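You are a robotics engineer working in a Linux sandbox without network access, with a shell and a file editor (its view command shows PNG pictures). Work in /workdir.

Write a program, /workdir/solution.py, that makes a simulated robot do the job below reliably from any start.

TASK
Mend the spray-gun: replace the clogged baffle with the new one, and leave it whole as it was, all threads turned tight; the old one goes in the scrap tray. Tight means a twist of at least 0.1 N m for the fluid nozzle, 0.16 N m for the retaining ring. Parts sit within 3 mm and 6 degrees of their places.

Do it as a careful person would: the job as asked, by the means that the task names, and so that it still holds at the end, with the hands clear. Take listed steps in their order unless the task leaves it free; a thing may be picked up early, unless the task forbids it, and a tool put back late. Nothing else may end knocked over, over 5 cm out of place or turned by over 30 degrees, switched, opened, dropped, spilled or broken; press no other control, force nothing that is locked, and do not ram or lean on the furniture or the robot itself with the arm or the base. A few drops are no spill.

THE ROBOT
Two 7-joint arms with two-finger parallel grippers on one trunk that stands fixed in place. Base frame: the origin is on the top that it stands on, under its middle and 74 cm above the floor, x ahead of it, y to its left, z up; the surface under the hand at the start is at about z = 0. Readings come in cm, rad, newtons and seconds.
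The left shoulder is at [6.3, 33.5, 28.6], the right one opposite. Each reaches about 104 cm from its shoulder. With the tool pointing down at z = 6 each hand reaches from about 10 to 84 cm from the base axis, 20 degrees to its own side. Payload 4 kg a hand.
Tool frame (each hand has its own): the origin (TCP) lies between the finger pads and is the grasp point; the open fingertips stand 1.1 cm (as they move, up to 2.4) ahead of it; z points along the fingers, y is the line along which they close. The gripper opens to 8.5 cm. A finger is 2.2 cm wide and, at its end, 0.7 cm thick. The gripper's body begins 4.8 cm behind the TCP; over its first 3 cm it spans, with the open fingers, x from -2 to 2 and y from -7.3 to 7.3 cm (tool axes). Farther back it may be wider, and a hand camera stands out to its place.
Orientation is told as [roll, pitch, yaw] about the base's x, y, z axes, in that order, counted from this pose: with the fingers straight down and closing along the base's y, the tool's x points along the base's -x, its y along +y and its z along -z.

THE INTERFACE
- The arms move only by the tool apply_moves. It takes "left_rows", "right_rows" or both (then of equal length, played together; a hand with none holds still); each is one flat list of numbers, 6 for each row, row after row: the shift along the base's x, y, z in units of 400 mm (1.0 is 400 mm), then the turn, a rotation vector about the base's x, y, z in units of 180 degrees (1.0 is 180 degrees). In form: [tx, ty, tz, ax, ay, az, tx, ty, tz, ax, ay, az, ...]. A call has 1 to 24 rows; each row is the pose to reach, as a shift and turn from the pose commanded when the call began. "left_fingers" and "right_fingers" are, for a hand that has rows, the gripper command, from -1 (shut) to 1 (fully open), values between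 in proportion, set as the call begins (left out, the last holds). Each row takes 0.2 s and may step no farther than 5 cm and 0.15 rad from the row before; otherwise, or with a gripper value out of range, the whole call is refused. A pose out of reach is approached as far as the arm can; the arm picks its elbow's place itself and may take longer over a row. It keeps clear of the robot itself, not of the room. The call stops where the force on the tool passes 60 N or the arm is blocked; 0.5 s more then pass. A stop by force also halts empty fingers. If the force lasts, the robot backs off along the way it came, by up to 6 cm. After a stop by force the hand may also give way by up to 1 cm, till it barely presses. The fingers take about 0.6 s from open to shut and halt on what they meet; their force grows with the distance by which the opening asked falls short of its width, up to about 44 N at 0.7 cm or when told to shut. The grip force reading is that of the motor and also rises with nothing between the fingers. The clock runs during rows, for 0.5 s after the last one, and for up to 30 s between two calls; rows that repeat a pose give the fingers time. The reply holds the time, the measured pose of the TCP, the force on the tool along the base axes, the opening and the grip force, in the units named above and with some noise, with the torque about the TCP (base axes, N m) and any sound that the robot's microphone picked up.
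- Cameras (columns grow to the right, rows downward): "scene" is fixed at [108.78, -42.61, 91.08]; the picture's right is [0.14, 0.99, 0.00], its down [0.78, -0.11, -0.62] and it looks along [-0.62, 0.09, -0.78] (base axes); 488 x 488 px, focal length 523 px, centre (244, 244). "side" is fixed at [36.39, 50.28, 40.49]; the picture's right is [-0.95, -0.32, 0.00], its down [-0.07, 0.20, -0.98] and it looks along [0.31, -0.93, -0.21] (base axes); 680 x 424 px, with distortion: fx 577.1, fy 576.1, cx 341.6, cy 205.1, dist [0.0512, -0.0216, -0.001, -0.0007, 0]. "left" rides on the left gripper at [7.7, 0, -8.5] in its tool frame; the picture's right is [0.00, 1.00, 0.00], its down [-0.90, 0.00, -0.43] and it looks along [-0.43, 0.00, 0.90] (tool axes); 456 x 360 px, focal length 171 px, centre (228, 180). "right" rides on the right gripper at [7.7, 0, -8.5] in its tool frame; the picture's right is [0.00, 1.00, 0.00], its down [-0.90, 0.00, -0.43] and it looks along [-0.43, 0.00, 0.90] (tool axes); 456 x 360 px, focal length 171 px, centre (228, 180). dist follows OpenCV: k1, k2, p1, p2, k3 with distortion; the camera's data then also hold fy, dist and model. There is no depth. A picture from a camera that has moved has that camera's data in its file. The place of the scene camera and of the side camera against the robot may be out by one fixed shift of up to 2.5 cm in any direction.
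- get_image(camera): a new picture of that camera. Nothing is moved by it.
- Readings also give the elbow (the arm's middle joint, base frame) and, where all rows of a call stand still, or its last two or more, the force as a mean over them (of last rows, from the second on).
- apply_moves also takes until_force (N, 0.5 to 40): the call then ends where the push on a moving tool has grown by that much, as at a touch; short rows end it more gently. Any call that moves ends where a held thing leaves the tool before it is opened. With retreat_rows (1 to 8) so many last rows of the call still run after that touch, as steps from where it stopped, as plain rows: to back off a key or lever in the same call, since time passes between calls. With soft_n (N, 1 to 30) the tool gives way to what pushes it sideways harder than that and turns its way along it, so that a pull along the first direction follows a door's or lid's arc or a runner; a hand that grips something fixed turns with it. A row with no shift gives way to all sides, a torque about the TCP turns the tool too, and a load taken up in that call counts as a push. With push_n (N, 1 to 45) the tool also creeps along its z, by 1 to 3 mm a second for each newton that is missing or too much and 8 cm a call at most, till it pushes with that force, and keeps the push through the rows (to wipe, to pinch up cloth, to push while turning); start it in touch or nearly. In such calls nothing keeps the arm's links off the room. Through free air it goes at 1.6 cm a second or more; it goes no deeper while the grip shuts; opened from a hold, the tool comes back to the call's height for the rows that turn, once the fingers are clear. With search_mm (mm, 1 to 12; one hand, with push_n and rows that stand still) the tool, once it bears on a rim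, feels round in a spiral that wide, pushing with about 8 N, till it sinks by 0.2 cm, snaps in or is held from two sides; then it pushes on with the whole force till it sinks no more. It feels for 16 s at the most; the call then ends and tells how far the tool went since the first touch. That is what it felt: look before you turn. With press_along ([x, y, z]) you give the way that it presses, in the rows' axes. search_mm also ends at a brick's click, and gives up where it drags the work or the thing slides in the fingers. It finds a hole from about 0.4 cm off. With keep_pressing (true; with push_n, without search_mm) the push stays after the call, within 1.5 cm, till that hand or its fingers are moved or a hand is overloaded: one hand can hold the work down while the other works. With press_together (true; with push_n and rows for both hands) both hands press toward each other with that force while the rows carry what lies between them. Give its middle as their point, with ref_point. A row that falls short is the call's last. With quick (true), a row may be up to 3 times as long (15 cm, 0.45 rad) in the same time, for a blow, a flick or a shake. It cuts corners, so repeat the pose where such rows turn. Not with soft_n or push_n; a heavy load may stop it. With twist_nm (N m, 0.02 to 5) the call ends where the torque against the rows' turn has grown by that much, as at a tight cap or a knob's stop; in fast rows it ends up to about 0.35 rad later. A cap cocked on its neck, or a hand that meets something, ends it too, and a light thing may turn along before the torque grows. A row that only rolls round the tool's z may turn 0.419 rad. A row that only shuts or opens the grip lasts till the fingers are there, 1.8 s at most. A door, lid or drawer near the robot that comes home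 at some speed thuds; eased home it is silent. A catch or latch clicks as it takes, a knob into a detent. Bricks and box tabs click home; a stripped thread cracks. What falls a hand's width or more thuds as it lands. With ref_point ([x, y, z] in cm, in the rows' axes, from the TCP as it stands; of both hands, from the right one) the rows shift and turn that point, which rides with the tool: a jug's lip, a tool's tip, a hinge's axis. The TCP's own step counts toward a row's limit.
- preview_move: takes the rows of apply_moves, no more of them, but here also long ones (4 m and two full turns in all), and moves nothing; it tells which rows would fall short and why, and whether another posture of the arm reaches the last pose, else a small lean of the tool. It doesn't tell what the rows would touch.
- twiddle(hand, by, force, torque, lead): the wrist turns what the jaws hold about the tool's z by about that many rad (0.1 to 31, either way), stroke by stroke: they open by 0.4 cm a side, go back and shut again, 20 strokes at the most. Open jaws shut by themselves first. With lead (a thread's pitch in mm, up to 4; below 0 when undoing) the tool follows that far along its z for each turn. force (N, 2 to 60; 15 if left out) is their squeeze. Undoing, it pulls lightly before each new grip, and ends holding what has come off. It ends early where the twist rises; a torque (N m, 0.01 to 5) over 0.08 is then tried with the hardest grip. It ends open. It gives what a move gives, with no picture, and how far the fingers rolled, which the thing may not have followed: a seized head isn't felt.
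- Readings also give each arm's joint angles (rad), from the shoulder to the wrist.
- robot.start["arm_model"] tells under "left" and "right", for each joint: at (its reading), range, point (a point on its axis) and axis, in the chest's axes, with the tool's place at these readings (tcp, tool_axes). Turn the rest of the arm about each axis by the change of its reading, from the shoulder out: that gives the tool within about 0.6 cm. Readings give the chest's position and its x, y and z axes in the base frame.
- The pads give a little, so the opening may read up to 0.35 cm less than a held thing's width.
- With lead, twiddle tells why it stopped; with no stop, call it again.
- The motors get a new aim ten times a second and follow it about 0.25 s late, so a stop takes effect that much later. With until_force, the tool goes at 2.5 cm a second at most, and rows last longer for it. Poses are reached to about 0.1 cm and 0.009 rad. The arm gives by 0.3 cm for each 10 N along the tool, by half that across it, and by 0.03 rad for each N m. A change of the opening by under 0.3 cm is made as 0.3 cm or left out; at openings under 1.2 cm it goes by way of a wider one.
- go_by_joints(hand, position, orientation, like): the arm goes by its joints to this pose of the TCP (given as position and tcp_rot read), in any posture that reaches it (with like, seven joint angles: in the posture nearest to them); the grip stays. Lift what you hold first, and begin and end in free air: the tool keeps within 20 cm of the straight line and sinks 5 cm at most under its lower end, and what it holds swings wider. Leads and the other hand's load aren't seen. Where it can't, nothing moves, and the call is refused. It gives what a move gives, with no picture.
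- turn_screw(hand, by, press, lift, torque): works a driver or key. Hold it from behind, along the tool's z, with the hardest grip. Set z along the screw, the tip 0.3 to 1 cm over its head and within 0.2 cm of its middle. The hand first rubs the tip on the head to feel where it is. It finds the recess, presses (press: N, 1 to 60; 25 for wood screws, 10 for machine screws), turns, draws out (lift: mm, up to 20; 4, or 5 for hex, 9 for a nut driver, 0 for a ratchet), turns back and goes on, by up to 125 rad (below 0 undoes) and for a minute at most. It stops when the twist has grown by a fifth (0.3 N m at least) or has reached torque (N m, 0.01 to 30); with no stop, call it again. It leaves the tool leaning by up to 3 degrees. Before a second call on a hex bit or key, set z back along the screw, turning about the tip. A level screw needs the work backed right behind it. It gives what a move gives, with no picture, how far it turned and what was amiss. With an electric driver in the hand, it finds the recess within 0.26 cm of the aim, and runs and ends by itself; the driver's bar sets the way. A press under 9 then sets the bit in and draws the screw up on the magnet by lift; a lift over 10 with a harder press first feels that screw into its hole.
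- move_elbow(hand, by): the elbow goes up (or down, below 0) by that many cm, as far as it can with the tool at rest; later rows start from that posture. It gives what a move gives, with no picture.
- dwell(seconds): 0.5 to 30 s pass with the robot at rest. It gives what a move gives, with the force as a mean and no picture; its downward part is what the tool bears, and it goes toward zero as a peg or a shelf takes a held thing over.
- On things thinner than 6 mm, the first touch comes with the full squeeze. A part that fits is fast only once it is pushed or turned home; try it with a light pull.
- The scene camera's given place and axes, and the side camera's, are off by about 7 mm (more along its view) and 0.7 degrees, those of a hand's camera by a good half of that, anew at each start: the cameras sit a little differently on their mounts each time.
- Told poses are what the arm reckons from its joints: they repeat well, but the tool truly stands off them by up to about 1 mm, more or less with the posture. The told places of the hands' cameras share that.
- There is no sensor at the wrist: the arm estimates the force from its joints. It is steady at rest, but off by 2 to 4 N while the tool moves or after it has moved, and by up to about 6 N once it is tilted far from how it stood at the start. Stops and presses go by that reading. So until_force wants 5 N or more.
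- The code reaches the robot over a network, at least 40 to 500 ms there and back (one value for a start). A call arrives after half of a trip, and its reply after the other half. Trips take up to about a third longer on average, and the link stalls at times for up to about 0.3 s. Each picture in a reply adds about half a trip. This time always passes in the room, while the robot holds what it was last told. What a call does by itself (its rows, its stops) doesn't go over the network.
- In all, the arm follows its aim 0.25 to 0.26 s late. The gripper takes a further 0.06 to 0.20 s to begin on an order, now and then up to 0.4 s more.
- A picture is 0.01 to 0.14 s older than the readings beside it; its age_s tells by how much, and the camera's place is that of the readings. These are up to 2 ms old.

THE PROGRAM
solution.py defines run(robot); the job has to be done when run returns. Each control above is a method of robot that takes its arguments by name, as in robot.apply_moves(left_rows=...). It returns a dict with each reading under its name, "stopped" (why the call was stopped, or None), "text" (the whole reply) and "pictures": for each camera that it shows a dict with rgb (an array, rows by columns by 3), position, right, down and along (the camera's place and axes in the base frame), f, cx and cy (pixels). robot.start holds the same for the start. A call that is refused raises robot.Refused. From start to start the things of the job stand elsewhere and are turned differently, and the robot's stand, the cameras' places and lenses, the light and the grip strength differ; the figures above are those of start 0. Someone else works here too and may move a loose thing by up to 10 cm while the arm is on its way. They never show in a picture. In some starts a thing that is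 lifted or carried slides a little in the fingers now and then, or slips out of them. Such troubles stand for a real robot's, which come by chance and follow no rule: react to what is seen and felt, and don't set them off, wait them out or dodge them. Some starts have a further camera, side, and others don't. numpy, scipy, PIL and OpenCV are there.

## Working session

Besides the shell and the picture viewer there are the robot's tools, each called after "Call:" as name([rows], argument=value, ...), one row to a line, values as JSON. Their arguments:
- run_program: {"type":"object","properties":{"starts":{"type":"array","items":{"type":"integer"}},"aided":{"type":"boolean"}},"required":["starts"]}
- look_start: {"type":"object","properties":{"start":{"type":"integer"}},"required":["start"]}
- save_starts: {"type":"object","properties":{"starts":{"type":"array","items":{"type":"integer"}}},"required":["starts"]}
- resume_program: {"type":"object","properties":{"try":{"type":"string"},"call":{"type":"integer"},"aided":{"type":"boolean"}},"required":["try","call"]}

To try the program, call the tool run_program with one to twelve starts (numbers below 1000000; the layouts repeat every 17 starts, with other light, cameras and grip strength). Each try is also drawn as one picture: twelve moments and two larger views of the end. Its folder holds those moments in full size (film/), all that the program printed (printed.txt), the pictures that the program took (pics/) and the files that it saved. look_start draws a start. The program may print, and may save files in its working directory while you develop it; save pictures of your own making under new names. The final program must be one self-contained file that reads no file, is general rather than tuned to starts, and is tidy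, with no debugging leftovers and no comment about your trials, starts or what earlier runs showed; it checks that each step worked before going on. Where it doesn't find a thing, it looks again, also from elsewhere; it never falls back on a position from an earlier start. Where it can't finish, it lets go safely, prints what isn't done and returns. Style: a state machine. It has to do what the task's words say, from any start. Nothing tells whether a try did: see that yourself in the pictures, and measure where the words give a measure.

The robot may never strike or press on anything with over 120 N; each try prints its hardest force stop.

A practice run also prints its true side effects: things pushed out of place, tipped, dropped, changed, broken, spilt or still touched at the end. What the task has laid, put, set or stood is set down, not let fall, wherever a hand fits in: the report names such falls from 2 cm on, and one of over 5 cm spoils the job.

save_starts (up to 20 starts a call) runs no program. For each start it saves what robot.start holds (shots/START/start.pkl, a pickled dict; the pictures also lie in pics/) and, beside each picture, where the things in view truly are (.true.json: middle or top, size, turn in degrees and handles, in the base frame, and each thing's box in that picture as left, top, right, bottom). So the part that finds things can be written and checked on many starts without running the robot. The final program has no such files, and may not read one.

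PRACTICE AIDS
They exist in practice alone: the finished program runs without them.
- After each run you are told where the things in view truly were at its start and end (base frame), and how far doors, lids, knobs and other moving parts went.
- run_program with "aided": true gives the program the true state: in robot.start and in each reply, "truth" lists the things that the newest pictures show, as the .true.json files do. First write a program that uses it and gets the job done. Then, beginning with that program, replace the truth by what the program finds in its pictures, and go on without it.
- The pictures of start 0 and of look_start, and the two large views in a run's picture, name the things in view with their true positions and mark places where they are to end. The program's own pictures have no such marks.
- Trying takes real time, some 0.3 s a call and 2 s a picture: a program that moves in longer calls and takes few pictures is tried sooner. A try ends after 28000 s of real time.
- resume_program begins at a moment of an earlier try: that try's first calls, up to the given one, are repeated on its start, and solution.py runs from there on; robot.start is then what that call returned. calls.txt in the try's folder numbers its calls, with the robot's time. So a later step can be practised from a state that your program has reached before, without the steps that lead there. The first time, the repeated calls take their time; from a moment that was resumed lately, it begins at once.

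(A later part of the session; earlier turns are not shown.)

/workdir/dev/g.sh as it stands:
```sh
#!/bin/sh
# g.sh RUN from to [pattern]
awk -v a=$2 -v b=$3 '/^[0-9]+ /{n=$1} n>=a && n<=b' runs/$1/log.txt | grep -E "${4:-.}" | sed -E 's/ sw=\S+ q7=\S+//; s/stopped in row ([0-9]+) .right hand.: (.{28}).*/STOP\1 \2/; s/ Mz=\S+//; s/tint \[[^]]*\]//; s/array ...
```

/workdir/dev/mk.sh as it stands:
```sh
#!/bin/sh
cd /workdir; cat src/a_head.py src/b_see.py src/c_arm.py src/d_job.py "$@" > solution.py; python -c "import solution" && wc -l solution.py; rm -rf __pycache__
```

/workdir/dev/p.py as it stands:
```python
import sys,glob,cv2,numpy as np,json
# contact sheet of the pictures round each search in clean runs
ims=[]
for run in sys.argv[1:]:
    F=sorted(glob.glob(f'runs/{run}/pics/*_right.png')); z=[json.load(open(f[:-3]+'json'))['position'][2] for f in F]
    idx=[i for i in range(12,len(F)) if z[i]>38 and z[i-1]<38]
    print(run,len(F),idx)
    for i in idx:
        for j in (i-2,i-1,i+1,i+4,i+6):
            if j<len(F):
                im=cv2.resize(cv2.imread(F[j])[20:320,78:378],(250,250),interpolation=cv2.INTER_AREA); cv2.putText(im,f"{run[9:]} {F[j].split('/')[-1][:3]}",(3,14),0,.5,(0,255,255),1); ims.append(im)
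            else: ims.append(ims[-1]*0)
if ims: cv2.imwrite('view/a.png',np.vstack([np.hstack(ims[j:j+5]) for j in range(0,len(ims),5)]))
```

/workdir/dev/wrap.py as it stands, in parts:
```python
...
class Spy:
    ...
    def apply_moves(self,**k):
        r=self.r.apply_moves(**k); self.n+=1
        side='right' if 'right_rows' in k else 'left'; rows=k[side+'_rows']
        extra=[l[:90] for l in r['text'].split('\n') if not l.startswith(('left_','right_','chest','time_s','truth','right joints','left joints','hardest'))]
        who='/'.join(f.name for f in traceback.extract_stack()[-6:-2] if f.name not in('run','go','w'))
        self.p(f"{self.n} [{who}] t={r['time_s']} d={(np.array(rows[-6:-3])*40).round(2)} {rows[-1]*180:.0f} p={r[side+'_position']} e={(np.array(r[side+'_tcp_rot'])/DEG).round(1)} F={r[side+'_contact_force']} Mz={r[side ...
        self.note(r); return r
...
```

```bash
cd /workdir; dev/g.sh 031_start113 130 158 "==|SIGHT|HOLD"; echo; dev/g.sh 031_start106 127 154 "==|SIGHT|HOLD"; echo; dev/g.sh 031_start106 226 258 "==|SIGHT|HOLD|touch|MOVED"; echo; dev/g.sh 031_start47 56 80 "==|SIGHT|HOLD|NOTICE|lift|park|H air"; python dev/tw2.py 031
```

```text
 SIGHT new baffle True score 2.09 [74.01 -42.12 1.7 ] yaw -10.0 tilt 0 true [74.0, -42.3, 1.7] yaw -40.0 tilt 0
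 SIGHT new baffle True score 1.86 [73.99 -42.18 1.7 ] yaw -9.6 tilt 0 true [74.0, -42.3, 1.7] yaw -40.0 tilt 0
== LIFT new baffle
== MOUNT new baffle
 HOLD mid [0.15 0.01 -2.07] lean -0 yaw 120.5 score 1.30
 SIGHT gun's seat True score 1.71 [54.19 -36.91 14.2 ] yaw 135.1 tilt 0 
 SIGHT new baffle True score 1.97 [54.3 -36.9 14.7] yaw 0.8 tilt 0 true [54.3, -37.0, 14.7] yaw -29.0 tilt 0
== GRIP new baffle
 SIGHT new baffle True score 2.06 [54.3 -36.86 14.7 ] yaw 0.6 tilt 0 true [54.3, -37.0, 14.7] yaw -29.0 tilt 0
 SIGHT new baffle True score 1.96 [54.27 -36.87 14.7 ] yaw 0.5 tilt 0 true [54.3, -37.0, 14.7] yaw -29.0 tilt 0
== LIFT new baffle
== MOUNT new baffle
 HOLD mid [0.09 0.01 -2. ] lean -0 yaw 149.6 score 1.74
 SIGHT gun's seat True score 1.69 [54.15 -36.91 14.2 ] yaw 135.1 tilt 0 
 SIGHT new baffle True score 1.91 [54.2 -36.81 14.7 ] yaw 14.7 tilt 0 true [54.2, -36.9, 14.7] yaw -15.0 tilt 0
== NEXT_STEP new baffle
== GRIP noz

 SIGHT new baffle True score 2.34 [64.39 -45.46 1.7 ] yaw -6.0 tilt 0 true [64.4, -45.4, 1.7] yaw -156.0 tilt 0
 SIGHT new baffle True score 2.06 [64.38 -45.47 1.7 ] yaw -6.1 tilt 0 true [64.4, -45.4, 1.7] yaw -156.0 tilt 0
== LIFT new baffle
== MOUNT new baffle
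 HOLD mid [0.13 -0.03 -2.08] lean -0 yaw -149.9 score 1.52
 SIGHT gun's seat True score 1.95 [54.15 -37.17 14.2 ] yaw 134.6 tilt 0 
 SIGHT new baffle True score 2.21 [54.23 -37.13 14.7 ] yaw 62.5 tilt 0 true [54.2, -37.1, 14.7] yaw -57.0 tilt 0
== GRIP new baffle
 SIGHT new baffle True score 2.20 [54.25 -37.16 14.7 ] yaw 62.6 tilt 0 true [54.2, -37.1, 14.7] yaw -57.0 tilt 0
 SIGHT new baffle True score 2.06 [54.25 -37.12 14.7 ] yaw 62.5 tilt 0 true [54.2, -37.1, 14.7] yaw -57.0 tilt 0
== LIFT new baffle
== MOUNT new baffle
 HOLD mid [-0.03 -0.03 -2.06] lean -0 yaw -150.2 score 2.04
 SIGHT gun's seat True score 1.99 [54.17 -37.15 14.2 ] yaw 134.6 tilt 0 
 SIGHT new baffle True score 2.16 [54.18 -37.19 14.7 ] yaw 74.4 tilt 0 true [54.2, -37.1, 14.7] yaw -45.0 tilt 0
== NEXT_STEP new baffle
== GRIP noz

 SIGHT air cap True score 2.15 [70.62 -37.35 2.81] yaw 138.3 tilt 0 true [70.6, -37.2, 2.9] yaw 137.0 tilt 0
== LIFT air cap
== MOUNT air cap
 HOLD mid [-0.25 -0.04 -3.09] lean -0 yaw -90.9 score 1.87
 SIGHT noz True score 1.38 [54.2 -37.17 15.39] yaw 166.3 tilt 0 true [54.2, -37.1, 15.4] yaw 107.0 tilt 0
234 [mount/insert/touch] d=[0. 0.01 -3.6 ] -0 p=[54.02, -37.39, 21.46] e=[0.2 -0.2 -135.3] F=[-0.4, 0.3, 2.0] gap=2.4 STOP8 the force on the tool change
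236 [mount/insert/touch] d=[0. -0.01 -2.76] 0 p=[53.96, -37.44, 21.46] e=[-0.3 -0.1 -135.8] F=[-0.2, 0.1, 1.1] gap=2.4 STOP6 the force on the tool change
238 [mount/insert/touch] d=[0. -0.01 -2.76] -0 p=[54.15, -37.25, 20.36] e=[0.1 0.1 -135.5] F=[1.9, 2.3, 0.7] gap=2.4 STOP10 the force on the tool change
240 [mount/insert/touch] d=[-0.01 -0.05 -1.63] -0 p=[54.2, -37.3, 20.39] e=[-0.1 0.4 -135.4] F=[1.1, 2.5, 1.0] gap=2.4 STOP4 the force on the tool change
242 [mount/insert/touch] d=[-0.04 0. -1.67] 0 p=[54.09, -37.28, 20.6] e=[0.1 0.1 -135.6] F=[4.4, 2.4, 1.6] gap=2.4 STOP4 the force on the tool change
244 [mount/insert/touch] d=[0.01 0.01 -1.87] -0 p=[53.81, -37.57, 20.69] e=[0. -0.1 -135.6] F=[3.4, 1.6, 1.9] gap=2.4 STOP4 the force on the tool change
246 [mount/insert/touch] d=[0.09 0.11 -1.97] 0 p=[54.11, -37.31, 20.41] e=[0. -0.3 -135.6] F=[-0.1, 1.6, -0.5] gap=2.4 STOP7 the force on the tool change
248 [mount/insert/touch] d=[-0.05 -0.05 -1.71] -0 p=[53.86, -37.52, 20.61] e=[0.1 0.5 -135.4] F=[2.8, 2.4, 0.1] gap=2.4 STOP4 the force on the tool change
250 [mount/insert/touch] d=[0.08 0.1 -1.91] 0 p=[54.2, -37.32, 20.45] e=[-0.2 -0.8 -135.9] F=[0.9, 1.7, 1.2] gap=2.4 STOP5 the force on the tool change
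== MOUNT air cap
 HOLD mid [-0.1 -0.05 -3.6 ] lean -0 yaw -90.0 score 1.97
 SIGHT noz True score 1.34 [54.21 -37.15 15.39] yaw 166.4 tilt 0 true [54.2, -37.1, 15.4] yaw 107.0 tilt 0
255 [mount/insert/touch] d=[-0. -0. -3.62] 0 p=[54.18, -37.2, 20.44] e=[0. 0. -136.5] F=[0.4, 0.2, 3.1] gap=2.4 STOP14 the force on the tool change
 MOVED air cap [54.3, -37.1, 16.9] 134.0 -> [54.3, -37.1, 16.8] 134.0 tilt 0
 SIGHT air cap True score 2.14 [54.27 -37.14 16.81] yaw 133.3 tilt 0 true [54.3, -37.1, 16.8] yaw 134.0 tilt 0
== NEXT_STEP air cap
== GRIP retaining ring

 SIGHT air cap True score 1.92 [54.14 -37.14 16.81] yaw 134.2 tilt 0 true [54.1, -37.1, 16.8] yaw 135.0 tilt 0
 SIGHT air cap True score 2.08 [54.09 -37.16 16.81] yaw 135.3 tilt 0 true [54.1, -37.1, 16.8] yaw 135.0 tilt 0
== LIFT air cap
61 [lift] d=[0. 0. 2.82] -0 p=[54.2, -37.14, 21.14] e=[0. 0. -135.5] F=[1.2, -1.3, -2.5] gap=2.67
 H air cap [-0.03 -0.03 -1.44] tilt 0 yaw -88 136.0 at [54.2, -37.1] [18.1, 21.4]
== PARK air cap
62 [park/travel/move] d=[0. 0. 2.39] -0 p=[54.13, -37.16, 23.5] e=[0. 0. -135.5] F=[0.9, -1.2, -0.7] gap=2.49
 H air cap [0.19 0.29 -6.3 ] tilt 15 yaw -86 138.0 at [54.2, -37.5] [15.0, 19.3]
63 [park/travel/move] d=[-0.62 18.42 0. ] 0 p=[54.16, -36.5, 23.5] e=[0. 0. -135.5] F=[-0.1, -1.7, 0.0] gap=0.0 STOP1 the held thing left the tool
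 H air cap [0.39 0.31 -6.7 ] tilt 0 yaw -87 137.0 at [54.1, -37.0] [15.2, 18.5]
== SEARCH air cap
 NOTICE scrap tray True (([72.86, -48.14, 2.45]), ([0., 0., 1.])) true [72.7, -48.1, 2.5] yaw 151.0 tilt 0 2s
 NOTICE air cap True (([54.13, -37.06, 16.81]), ([0., 0., 1.])) true [54.1, -37.0, 16.8] yaw 137.0 tilt 0 12s
== GRIP air cap
 SIGHT air cap True score 1.90 [54.13 -37.04 16.81] yaw 136.2 tilt 0 true [54.1, -37.0, 16.8] yaw 137.0 tilt 0
 SIGHT air cap True score 2.13 [54.11 -37.1 16.81] yaw 137.5 tilt 0 true [54.1, -37.0, 16.8] yaw 137.0 tilt 0
== LIFT air cap
79 [lift] d=[0. 0. 2.8] -0 p=[54.15, -37.05, 21.07] e=[0.1 -0.1 -134. ] F=[-0.9, -2.6, -0.9] gap=2.67
 H air cap [-0. -0.07 -1.47] tilt 0 yaw -89 137.0 at [54.1, -37.0] [17.9, 21.2]
== PARK air cap
80 [park/travel/move] d=[0. 0. 2.41] 0 p=[54.1, -37.07, 23.55] e=[0. -0.1 -134. ] F=[-1.2, -2.9, -1.1] gap=2.67
 H air cap [-0.05 -0.05 -1.55] tilt 0 yaw -89 137.0 at [54.1, -37.0] [20.4, 23.7]
```

View /workdir/view/tw.png

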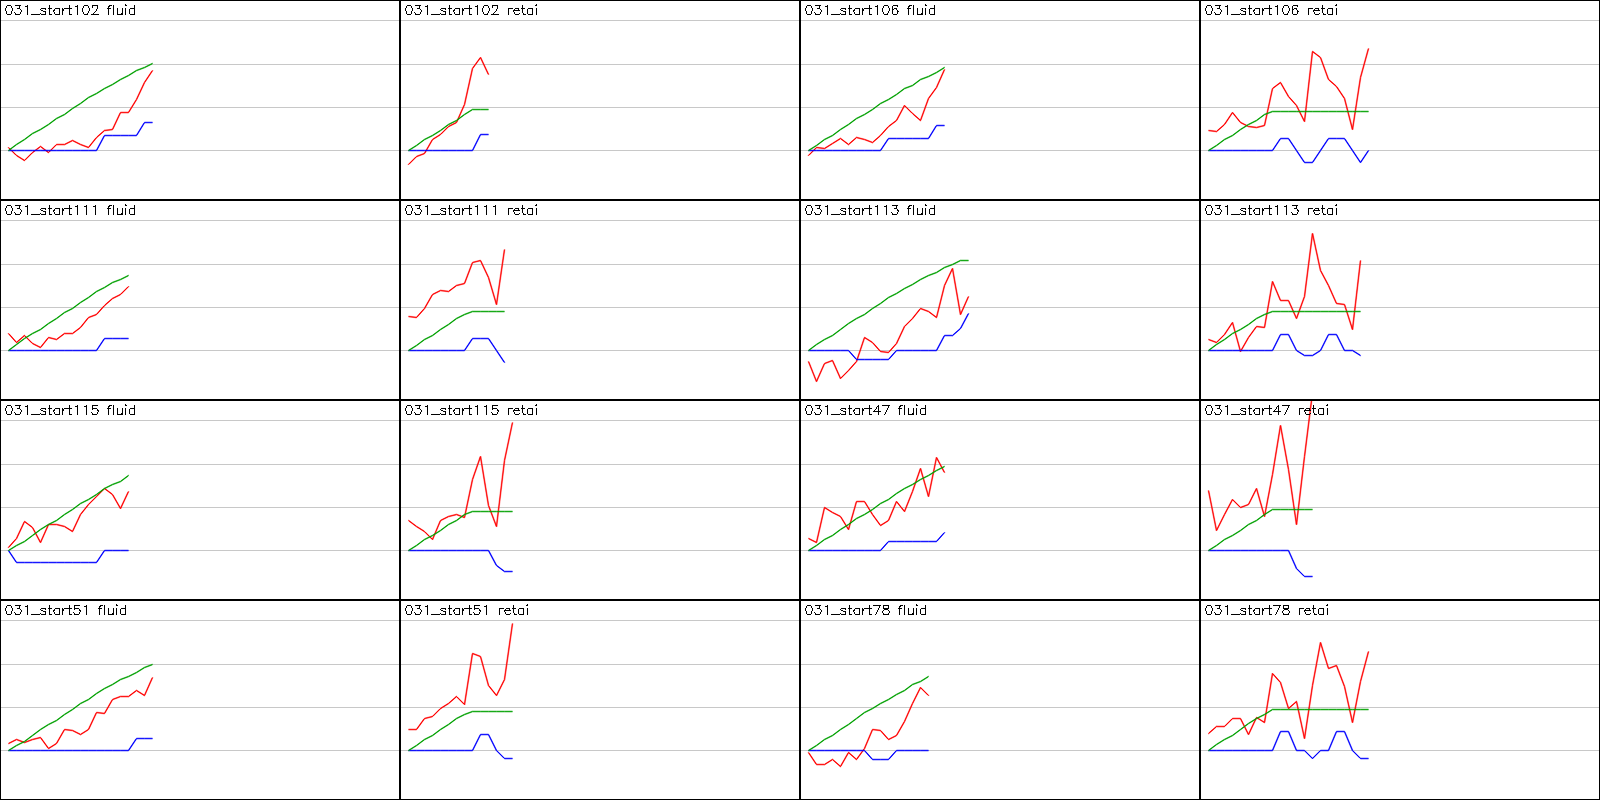

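```bash
cd /workdir && dev/mk.sh && awk 'length>120{print FILENAME": "FNR}' solution.py; python dev/smoke.py | tail -1; python dev/smoke.py drop | tail -1; grep -c "spy\|truth\|pickle" solution.py; cp solution.py good_032.py; cp -r src src_032; sed -n '/    def mount(self)/,/    def align/p' solution.py
```

```text
1371 solution.py
Done: the new baffle is in, both threads are tight and the old baffle is in the tray.
Done: the new baffle is in, both threads are tight and the old baffle is in the tray.
0
    def mount(self):
        """Put the part on the gun, aiming at what it goes onto.

        The baffle is gripped in line with its air holes, which brings them over those of the seat.
        """
        part, base, yaw, repeats = self.part, self.beneath[self.part], self.work_yaw(), self.repeats(State.MOUNT)
        if not base.mounted:
            self.plan[:0] = [(base, State.MOUNT), (part, self.errand)]
            self.errand = State.PARK
            return State.PARK
        self.travel(self.hand_over(self.gun.at_height(part.entry), yaw) @ Pose([2.5, 0, 2.2]))
        before = base.pose
        self.expect(base, self.look(), 0.3)
        if not repeats:     # later on, feeling for the way may have shifted the base on the gun
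            self.gun = self.gun.shifted(base.pose.place - before.place)
        goal = Pose((self.gun.place + base.pose.place) / 2 if part is self.nozzle else base.pose.place)
        if part is self.cap:
            yaw += wrap(self.gun.yaw + self.cap_yaw - self.hold.yaw - yaw, np.pi)
        if not self.insert(goal.at_height(part.level), yaw, part.entry):
            return State.PARK if repeats % 2 else State.MOUNT
        part.mounted = True
        self.let_go(part.level)
        if not part.thread and apart(part.pose, goal) > 0.18 + 0.02 * repeats:
            return State.GRIP
        if part is self.new and abs(wrap(part.pose.yaw - self.gun.yaw, part.period)) > (4 + 2 * repeats) * DEG:
            return State.GRIP
        return self.after(State.MOUNT)

    def align(self):
```

Call:
run_program(starts=[120,121,122,123,124,125,126,127,128,129])

```text
start 120: the program ran to its end; ended at 851 s after 358 calls; force stops 0; side effects: none; picture: runs/032_start120/film.png
truly, at the start (base frame, cm): new baffle middle [71.4, -38.4, 1.7], turned 161.0 degrees; air cap middle [54.1, -37.1, 16.8], turned 135.0 degrees; retaining ring middle [54.1, -37.1, 14.7], turned 135.0 degrees; gun scrap top [63.8, -50.5, 1.6], turned 133.0 degrees; leaflet middle [33.8, -51.0, 13.3], turned 134.0 degrees
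truly, at the end (base frame, cm): new baffle middle [54.0, -37.2, 14.7], turned 164.0 degrees; air cap middle [54.0, -37.1, 16.8], turned -45.0 degrees; retaining ring middle [54.1, -37.2, 14.7], turned 123.0 degrees; clogged baffle middle [63.9, -50.5, 2.1], turned 135.0 degrees; gun scrap top [63.8, -50.5, 1.6], turned 133.0 degrees; clamped spray gun middle [51.2, -34.2, 7.7], turned 135.0 degrees; spray gun work board middle [55.5, -33.6, 1.3], turned 135.0 degrees; leaflet middle [33.8, -51.0, 13.3], turned 134.0 degrees; scrap tray middle [63.8, -50.5, 2.5], turned 133.0 degrees
Done: the new baffle is in, both threads are tight and the old baffle is in the tray.

start 121: the program ran to its end; ended at 584 s after 301 calls; force stops 0; side effects: none; picture: runs/032_start121/film.png
truly, at the start (base frame, cm): new baffle middle [66.0, -33.9, 1.7], turned 16.0 degrees; air cap middle [54.1, -37.1, 16.8], turned 135.0 degrees; retaining ring middle [54.1, -37.1, 14.7], turned 135.0 degrees; gun scrap top [67.9, -57.3, 1.6], turned 135.0 degrees; leaflet middle [39.3, -61.3, 13.3], turned 140.0 degrees; clamped spray gun middle [51.2, -34.2, 7.7], turned 135.0 degrees
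truly, at the end (base frame, cm): new baffle middle [54.2, -37.2, 14.7], turned 14.0 degrees; air cap middle [54.1, -37.3, 16.8], turned 135.0 degrees; retaining ring middle [54.2, -37.2, 14.7], turned 122.0 degrees; clogged baffle middle [68.1, -57.4, 2.1], turned 135.0 degrees; gun scrap top [67.9, -57.3, 1.6], turned 135.0 degrees; clamped spray gun middle [51.3, -34.3, 7.7], turned 135.0 degrees; spray gun work board middle [55.5, -33.6, 1.3], turned 135.0 degrees; leaflet middle [39.3, -61.3, 13.3], turned 140.0 degrees; scrap tray middle [67.9, -57.3, 2.5], turned 135.0 degrees
Done: the new baffle is in, both threads are tight and the old baffle is in the tray.

start 122: the program ran to its end; ended at 578 s after 296 calls; force stops 0; side effects: none; picture: runs/032_start122/film.png
truly, at the start (base frame, cm): new baffle middle [72.5, -37.1, 1.7], turned -102.0 degrees; air cap middle [54.1, -37.1, 16.8], turned 135.0 degrees; retaining ring middle [54.1, -37.1, 14.7], turned 135.0 degrees; gun scrap top [72.3, -53.1, 1.6], turned 67.0 degrees; leaflet middle [32.8, -54.0, 13.3], turned 136.0 degrees; clamped spray gun middle [51.2, -34.2, 7.7], turned 135.0 degrees
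truly, at the end (base frame, cm): new baffle middle [54.1, -37.1, 14.7], turned -106.0 degrees; air cap middle [54.1, -37.2, 16.8], turned 134.0 degrees; retaining ring middle [54.1, -37.1, 14.7], turned 123.0 degrees; clogged baffle middle [72.6, -53.4, 2.1], turned 75.0 degrees; gun scrap top [72.4, -53.1, 1.6], turned 67.0 degrees; clamped spray gun middle [51.2, -34.2, 7.7], turned 135.0 degrees; spray gun work board middle [55.5, -33.6, 1.3], turned 135.0 degrees; leaflet middle [32.8, -54.0, 13.3], turned 136.0 degrees; scrap tray middle [72.4, -53.1, 2.5], turned 67.0 degrees
Done: the new baffle is in, both threads are tight and the old baffle is in the tray.

start 123: the program ran to its end; ended at 586 s after 310 calls; force stops 0; side effects: none; picture: runs/032_start123/film.png
truly, at the start (base frame, cm): new baffle middle [64.4, -45.4, 1.7], turned -156.0 degrees; air cap middle [54.1, -37.1, 16.8], turned 135.0 degrees; retaining ring middle [54.1, -37.1, 14.7], turned 135.0 degrees; gun scrap top [74.1, -51.0, 1.6], turned -143.0 degrees; leaflet middle [36.7, -55.7, 13.3], turned 132.0 degrees; clamped spray gun middle [51.2, -34.2, 7.7], turned 135.0 degrees; spray gun work board middle [55.5, -33.6, 1.3], turned 135.0 degrees
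truly, at the end (base frame, cm): new baffle middle [54.2, -37.0, 14.7], turned -76.0 degrees; air cap middle [54.2, -37.0, 16.8], turned 134.0 degrees; retaining ring middle [54.2, -37.0, 14.7], turned 124.0 degrees; clogged baffle middle [74.4, -51.0, 2.1], turned -150.0 degrees; gun scrap top [74.2, -51.0, 1.6], turned -143.0 degrees; clamped spray gun middle [51.3, -34.1, 7.7], turned 135.0 degrees; spray gun work board middle [55.6, -33.5, 1.3], turned 135.0 degrees; leaflet middle [36.7, -55.7, 13.3], turned 132.0 degrees; scrap tray middle [74.2, -51.0, 2.5], turned -143.0 degrees
Done: the new baffle is in, both threads are tight and the old baffle is in the tray.

start 124: the program ran to its end; ended at 656 s after 297 calls; force stops 0; side effects: none; picture: runs/032_start124/film.png
truly, at the start (base frame, cm): new baffle middle [76.7, -46.5, 1.7], turned -14.0 degrees; air cap middle [57.6, -40.6, 16.8], turned 135.0 degrees; retaining ring middle [57.6, -40.6, 14.7], turned 135.0 degrees; gun scrap top [67.2, -52.4, 1.6], turned 58.0 degrees; leaflet middle [41.0, -66.8, 13.3], turned 144.0 degrees; clamped spray gun middle [54.7, -37.7, 7.7], turned 135.0 degrees
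truly, at the end (base frame, cm): new baffle middle [57.7, -40.7, 14.7], turned -16.0 degrees; air cap middle [57.7, -40.7, 16.8], turned 133.0 degrees; retaining ring middle [57.7, -40.7, 14.7], turned 124.0 degrees; clogged baffle middle [67.3, -52.5, 2.1], turned 60.0 degrees; gun scrap top [67.2, -52.5, 1.6], turned 58.0 degrees; clamped spray gun middle [54.8, -37.8, 7.7], turned 135.0 degrees; spray gun work board middle [59.1, -37.1, 1.3], turned 135.0 degrees; scrap tray middle [67.2, -52.5, 2.5], turned 58.0 degrees; leaflet middle [41.0, -66.8, 13.3], turned 144.0 degrees
Done: the new baffle is in, both threads are tight and the old baffle is in the tray.

start 125: the program ran to its end; ended at 700 s after 304 calls; force stops 0; side effects: none; picture: runs/032_start125/film.png
truly, at the start (base frame, cm): new baffle middle [64.9, -44.5, 1.7], turned 109.0 degrees; air cap middle [54.1, -37.1, 16.8], turned 135.0 degrees; retaining ring middle [54.1, -37.1, 14.7], turned 135.0 degrees; gun scrap top [75.0, -51.1, 1.6], turned -57.0 degrees; leaflet middle [34.6, -54.1, 13.3], turned 130.0 degrees; clamped spray gun middle [51.2, -34.2, 7.7], turned 135.0 degrees
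truly, at the end (base frame, cm): new baffle middle [54.1, -37.0, 14.7], turned -166.0 degrees; air cap middle [54.1, -37.0, 16.8], turned 133.0 degrees; retaining ring middle [54.1, -37.1, 14.7], turned 124.0 degrees; clogged baffle middle [75.2, -51.1, 2.1], turned 120.0 degrees; gun scrap top [75.1, -51.1, 1.6], turned -57.0 degrees; clamped spray gun middle [51.2, -34.2, 7.7], turned 135.0 degrees; spray gun work board middle [55.5, -33.6, 1.3], turned 135.0 degrees; leaflet middle [34.6, -54.1, 13.3], turned 130.0 degrees; scrap tray middle [75.1, -51.1, 2.5], turned -57.0 degrees
Done: the new baffle is in, both threads are tight and the old baffle is in the tray.

start 126: the program ran to its end; ended at 722 s after 293 calls; force stops 0; side effects: none; picture: runs/032_start126/film.png
truly, at the start (base frame, cm): new baffle middle [72.8, -37.6, 1.7], turned 1.0 degrees; air cap middle [54.1, -37.1, 16.8], turned 135.0 degrees; retaining ring middle [54.1, -37.1, 14.7], turned 135.0 degrees; gun scrap top [66.1, -48.9, 1.6], turned -142.0 degrees; leaflet middle [41.0, -63.2, 13.3], turned 140.0 degrees; clamped spray gun middle [51.2, -34.2, 7.7], turned 135.0 degrees; scrap tray middle [66.1, -48.9, 2.5], turned -142.0 degrees
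truly, at the end (base frame, cm): new baffle middle [54.2, -37.0, 14.7], turned -16.0 degrees; air cap middle [54.2, -37.0, 16.8], turned 135.0 degrees; retaining ring middle [54.2, -37.0, 14.7], turned 123.0 degrees; clogged baffle middle [66.3, -49.0, 2.1], turned 45.0 degrees; gun scrap top [66.1, -48.9, 1.6], turned -142.0 degrees; clamped spray gun middle [51.3, -34.1, 7.7], turned 135.0 degrees; spray gun work board middle [55.5, -33.5, 1.3], turned 135.0 degrees; scrap tray middle [66.1, -48.9, 2.5], turned -142.0 degrees; leaflet middle [41.0, -63.2, 13.3], turned 140.0 degrees
Done: the new baffle is in, both threads are tight and the old baffle is in the tray.

start 127: the program ran to its end; ended at 621 s after 310 calls; force stops 0; side effects: none; picture: runs/032_start127/film.png
truly, at the start (base frame, cm): new baffle middle [61.5, -31.4, 1.7], turned 113.0 degrees; air cap middle [54.1, -37.1, 16.8], turned 135.0 degrees; retaining ring middle [54.1, -37.1, 14.7], turned 135.0 degrees; gun scrap top [74.4, -50.3, 1.6], turned -115.0 degrees; leaflet middle [38.6, -65.9, 13.3], turned 143.0 degrees; clamped spray gun middle [51.2, -34.2, 7.7], turned 135.0 degrees; spray gun work board middle [55.5, -33.6, 1.3], turned 135.0 degrees
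truly, at the end (base frame, cm): new baffle middle [54.0, -37.1, 14.7], turned 104.0 degrees; air cap middle [54.1, -37.1, 16.8], turned 134.0 degrees; retaining ring middle [54.1, -37.1, 14.7], turned 116.0 degrees; clogged baffle middle [74.6, -50.3, 2.1], turned 60.0 degrees; gun scrap top [74.4, -50.3, 1.6], turned -115.0 degrees; clamped spray gun middle [51.2, -34.2, 7.7], turned 135.0 degrees; spray gun work board middle [55.5, -33.6, 1.3], turned 135.0 degrees; scrap tray middle [74.4, -50.3, 2.5], turned -115.0 degrees; leaflet middle [38.6, -65.9, 13.3], turned 143.0 degrees
Done: the new baffle is in, both threads are tight and the old baffle is in the tray.

start 128: the program ran to its end; ended at 564 s after 294 calls; force stops 0; side effects: none; picture: runs/032_start128/film.png
truly, at the start (base frame, cm): new baffle middle [59.5, -50.4, 1.7], turned 98.0 degrees; air cap middle [54.1, -37.1, 16.8], turned 135.0 degrees; retaining ring middle [54.1, -37.1, 14.7], turned 135.0 degrees; gun scrap top [67.9, -57.2, 1.6], turned 135.0 degrees; leaflet middle [38.0, -61.0, 13.3], turned 141.0 degrees; clamped spray gun middle [51.2, -34.2, 7.7], turned 135.0 degrees; spray gun work board middle [55.5, -33.6, 1.3], turned 135.0 degrees
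truly, at the end (base frame, cm): new baffle middle [54.1, -37.1, 14.7], turned 164.0 degrees; air cap middle [54.1, -37.2, 16.8], turned 135.0 degrees; retaining ring middle [54.1, -37.1, 14.7], turned 122.0 degrees; clogged baffle middle [67.9, -57.4, 2.1], turned 135.0 degrees; gun scrap top [67.9, -57.3, 1.6], turned 135.0 degrees; clamped spray gun middle [51.2, -34.2, 7.7], turned 135.0 degrees; spray gun work board middle [55.5, -33.6, 1.3], turned 135.0 degrees; leaflet middle [38.0, -61.0, 13.3], turned 141.0 degrees; scrap tray middle [67.9, -57.3, 2.5], turned 135.0 degrees
Done: the new baffle is in, both threads are tight and the old baffle is in the tray.

start 129: the program ran to its end; ended at 637 s after 298 calls; force stops 0; side effects: none; picture: runs/032_start129/film.png
truly, at the start (base frame, cm): new baffle middle [58.8, -39.2, 1.7], turned 67.0 degrees; air cap middle [50.6, -33.6, 16.8], turned 135.0 degrees; retaining ring middle [50.6, -33.6, 14.7], turned 135.0 degrees; gun scrap top [71.6, -45.2, 1.6], turned -104.0 degrees; clamped spray gun middle [47.7, -30.7, 7.7], turned 135.0 degrees
truly, at the end (base frame, cm): new baffle middle [50.6, -33.6, 14.7], turned 165.0 degrees; air cap middle [50.7, -33.6, 16.8], turned 135.0 degrees; retaining ring middle [50.6, -33.6, 14.7], turned 120.0 degrees; clogged baffle middle [71.9, -45.3, 2.1], turned 75.0 degrees; gun scrap top [71.7, -45.2, 1.6], turned -104.0 degrees; clamped spray gun middle [47.7, -30.7, 7.7], turned 135.0 degrees; spray gun work board middle [52.0, -30.0, 1.3], turned 135.0 degrees; scrap tray middle [71.7, -45.2, 2.5], turned -104.0 degrees; leaflet middle [38.0, -62.9, 13.3], turned 151.0 degrees
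Done: the new baffle is in, both threads are tight and the old baffle is in the tray.
```

```bash
cd /workdir; python dev/p.py 032_start12{0,1,2,3,4,5,6,7,8,9}; tail -42 runs/032_start127/calls.txt | awk '{printf "%s:%.1f%s ",$1,$2-p,($4=="apply_moves"?"":"("$4")"); p=$2}'
```

```text
032_start120 67 [41, 49]
032_start121 52 []
032_start122 52 []
032_start123 53 []
032_start124 52 []
032_start125 52 []
032_start126 52 []
032_start127 58 [44]
032_start128 52 []
032_start129 52 []
269:549.7 270:0.7 271:3.5 272:1.4 273:3.6 274:1.6 275:2.5 276:2.0 277:0.8 278:1.0 279:3.8 280:1.4 281:4.1 282:1.8 283:4.8 284:1.5 285:4.7 286:1.8 287:2.8 288:1.7 289:2.2 290:0.9 291:1.3 292:1.7 293:0.7 294:0.8 295:0.8 296:0.7 297:0.8 298:0.8 299:0.7 300:0.8 301:0.7 302:0.8 303:0.9 304:1.0 305:0.1(get_image) 306:2.1 307:4.1 308:1.7 309:0.1(get_image) 310:1.6 
```

View /workdir/view/a.png

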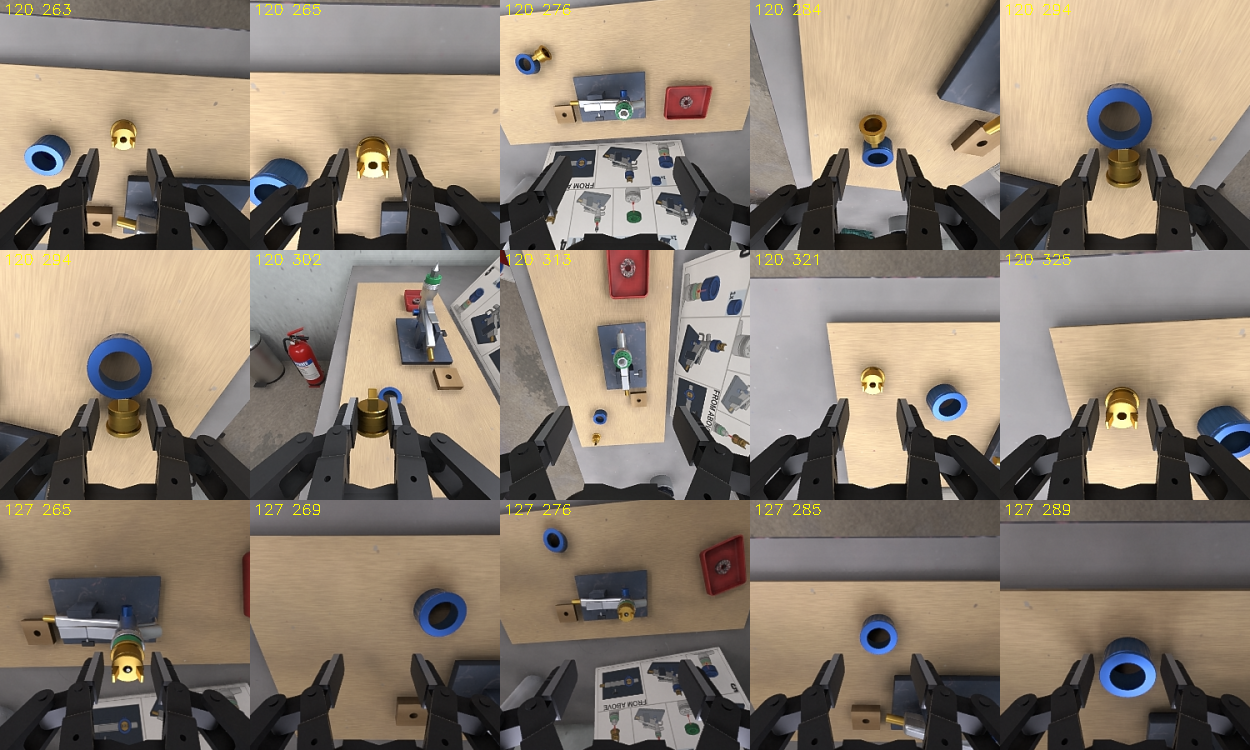

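```bash
cd /workdir && cat > dev/k4.py <<'EOF'


def run(robot):
    def show(i,r):
        t=[(t['yaw'],t['foot_top_z'][0]) for t in r.get('truth') or [] if t['name']=='retaining ring']
        extra=[l[:90] for l in r['text'].split('\n') if not l.startswith(('left_','right_','chest','time_s','truth','right joints','left joints','hardest'))]
        print(i,r['right_moment'][2],r['right_finger_gap'],r['right_grip_force'],t,*extra)
    show(0,robot.start)
    for i in range(1,23):
        show(i,robot.apply_moves(right_rows=[0,0,-3.5/360*.125/40,0,0,-3.5/180]))
EOF
dev/mk.sh dev/k4.py
```

```text
1381 solution.py
```

Call:
resume_program(try="032_start127", call=292, aided=true)

```text
start 127: the program ran to its end; ended at 619 s after 22 calls; force stops 0; side effects: gun ring is still touched; picture: runs/033_start127/film.png
truly, at the start (base frame, cm): new baffle middle [61.5, -31.4, 1.7], turned 113.0 degrees; air cap middle [54.1, -37.1, 16.8], turned 135.0 degrees; retaining ring middle [54.1, -37.1, 14.7], turned 135.0 degrees; gun scrap top [74.4, -50.3, 1.6], turned -115.0 degrees; leaflet middle [38.6, -65.9, 13.3], turned 143.0 degrees; clamped spray gun middle [51.2, -34.2, 7.7], turned 135.0 degrees; spray gun work board middle [55.5, -33.6, 1.3], turned 135.0 degrees
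truly, at the end (base frame, cm): new baffle middle [54.0, -37.1, 14.7], turned 104.0 degrees; air cap middle [54.1, -37.1, 16.8], turned 134.0 degrees; fluid nozzle middle [54.1, -37.1, 15.4], turned 91.0 degrees; retaining ring middle [54.1, -37.1, 14.7], turned 116.0 degrees; clogged baffle middle [74.6, -50.3, 2.1], turned 60.0 degrees; gun scrap top [74.4, -50.3, 1.6], turned -115.0 degrees; clamped spray gun middle [51.2, -34.2, 7.7], turned 135.0 degrees; spray gun work board middle [55.5, -33.6, 1.3], turned 135.0 degrees; scrap tray middle [74.4, -50.3, 2.5], turned -115.0 degrees; leaflet middle [38.6, -65.9, 13.3], turned 143.0 degrees
0 -0.18 4.33 42.5 [(145.0, 13.4)]
1 -0.04 4.33 42.6 [(142.0, 13.4)]
2 0.0 4.33 42.2 [(138.0, 13.4)]
3 0.08 4.33 42.2 [(135.0, 13.4)]
4 0.11 4.33 41.7 [(132.0, 13.4)]
5 0.16 4.33 42.5 [(128.0, 13.4)]
6 0.25 4.33 42.8 [(125.0, 13.4)]
7 0.21 4.33 42.4 [(121.0, 13.4)]
8 0.18 4.33 43.0 [(118.0, 13.4)]
9 0.63 4.33 42.6 [(116.0, 13.4)]
10 0.99 4.37 42.6 [(116.0, 13.4)]
11 0.6 4.37 42.7 [(116.0, 13.4)]
12 0.5 4.41 42.7 [(116.0, 13.4)]
13 0.27 4.41 42.7 [(116.0, 13.4)]
14 0.14 4.37 42.6 [(116.0, 13.4)]
15 0.48 4.33 42.4 [(116.0, 13.4)]
16 0.76 4.33 42.3 [(116.0, 13.4)]
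17 0.75 4.37 42.5 [(116.0, 13.4)]
18 0.64 4.41 43.5 [(116.0, 13.4)]
19 0.33 4.41 42.7 [(116.0, 13.4)]
20 0.28 4.37 42.4 [(116.0, 13.4)]
21 0.29 4.37 42.9 [(116.0, 13.4)]
22 0.73 4.33 42.5 [(116.0, 13.4)]
```

```bash
cd /workdir && cp good_032.py solution.py && cmp solution.py good_032.py && tail -3 solution.py
```

```text
def run(robot):
    Job(robot).run()
```

```bash
cd /workdir && cmp solution.py runs/032_start120/solution.py && echo "identical to the tested file" && grep -n "#" solution.py | grep -iE "start [0-9]|run [0-9]|trial|practice|debug"; python - <<'EOF'
import glob,cv2,numpy as np
a=[];b=[]
for s in range(120,130):
    im=cv2.imread(sorted(glob.glob(f'runs/032_start{s}/pics/*_right.png'))[-1])[90:230,158:298]
    im=cv2.resize(im,(260,260),interpolation=cv2.INTER_CUBIC); cv2.putText(im,str(s),(4,18),0,.6,(0,255,255),2); a.append(im)
    b.append(cv2.resize(cv2.imread(f'runs/032_start{s}/film.png')[400:600,1020:1220],(260,260),interpolation=cv2.INTER_CUBIC))
cv2.imwrite('view/a.png',np.vstack([np.hstack(x) for x in (a[:5],b[:5],a[5:],b[5:])]))
EOF
```

```text
identical to the tested file
```

View /workdir/view/a.png

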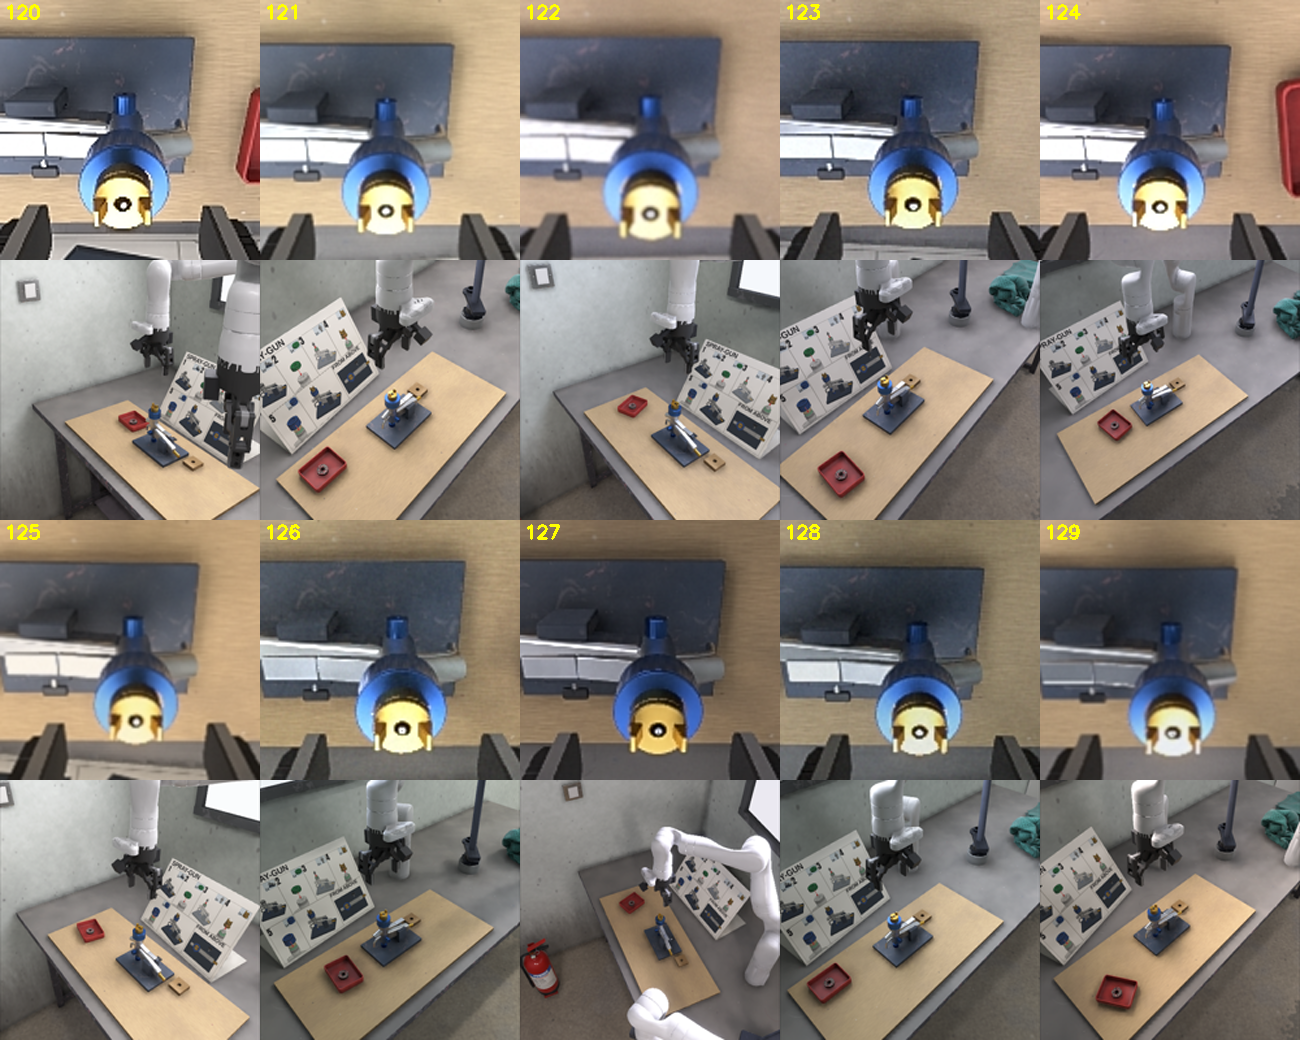

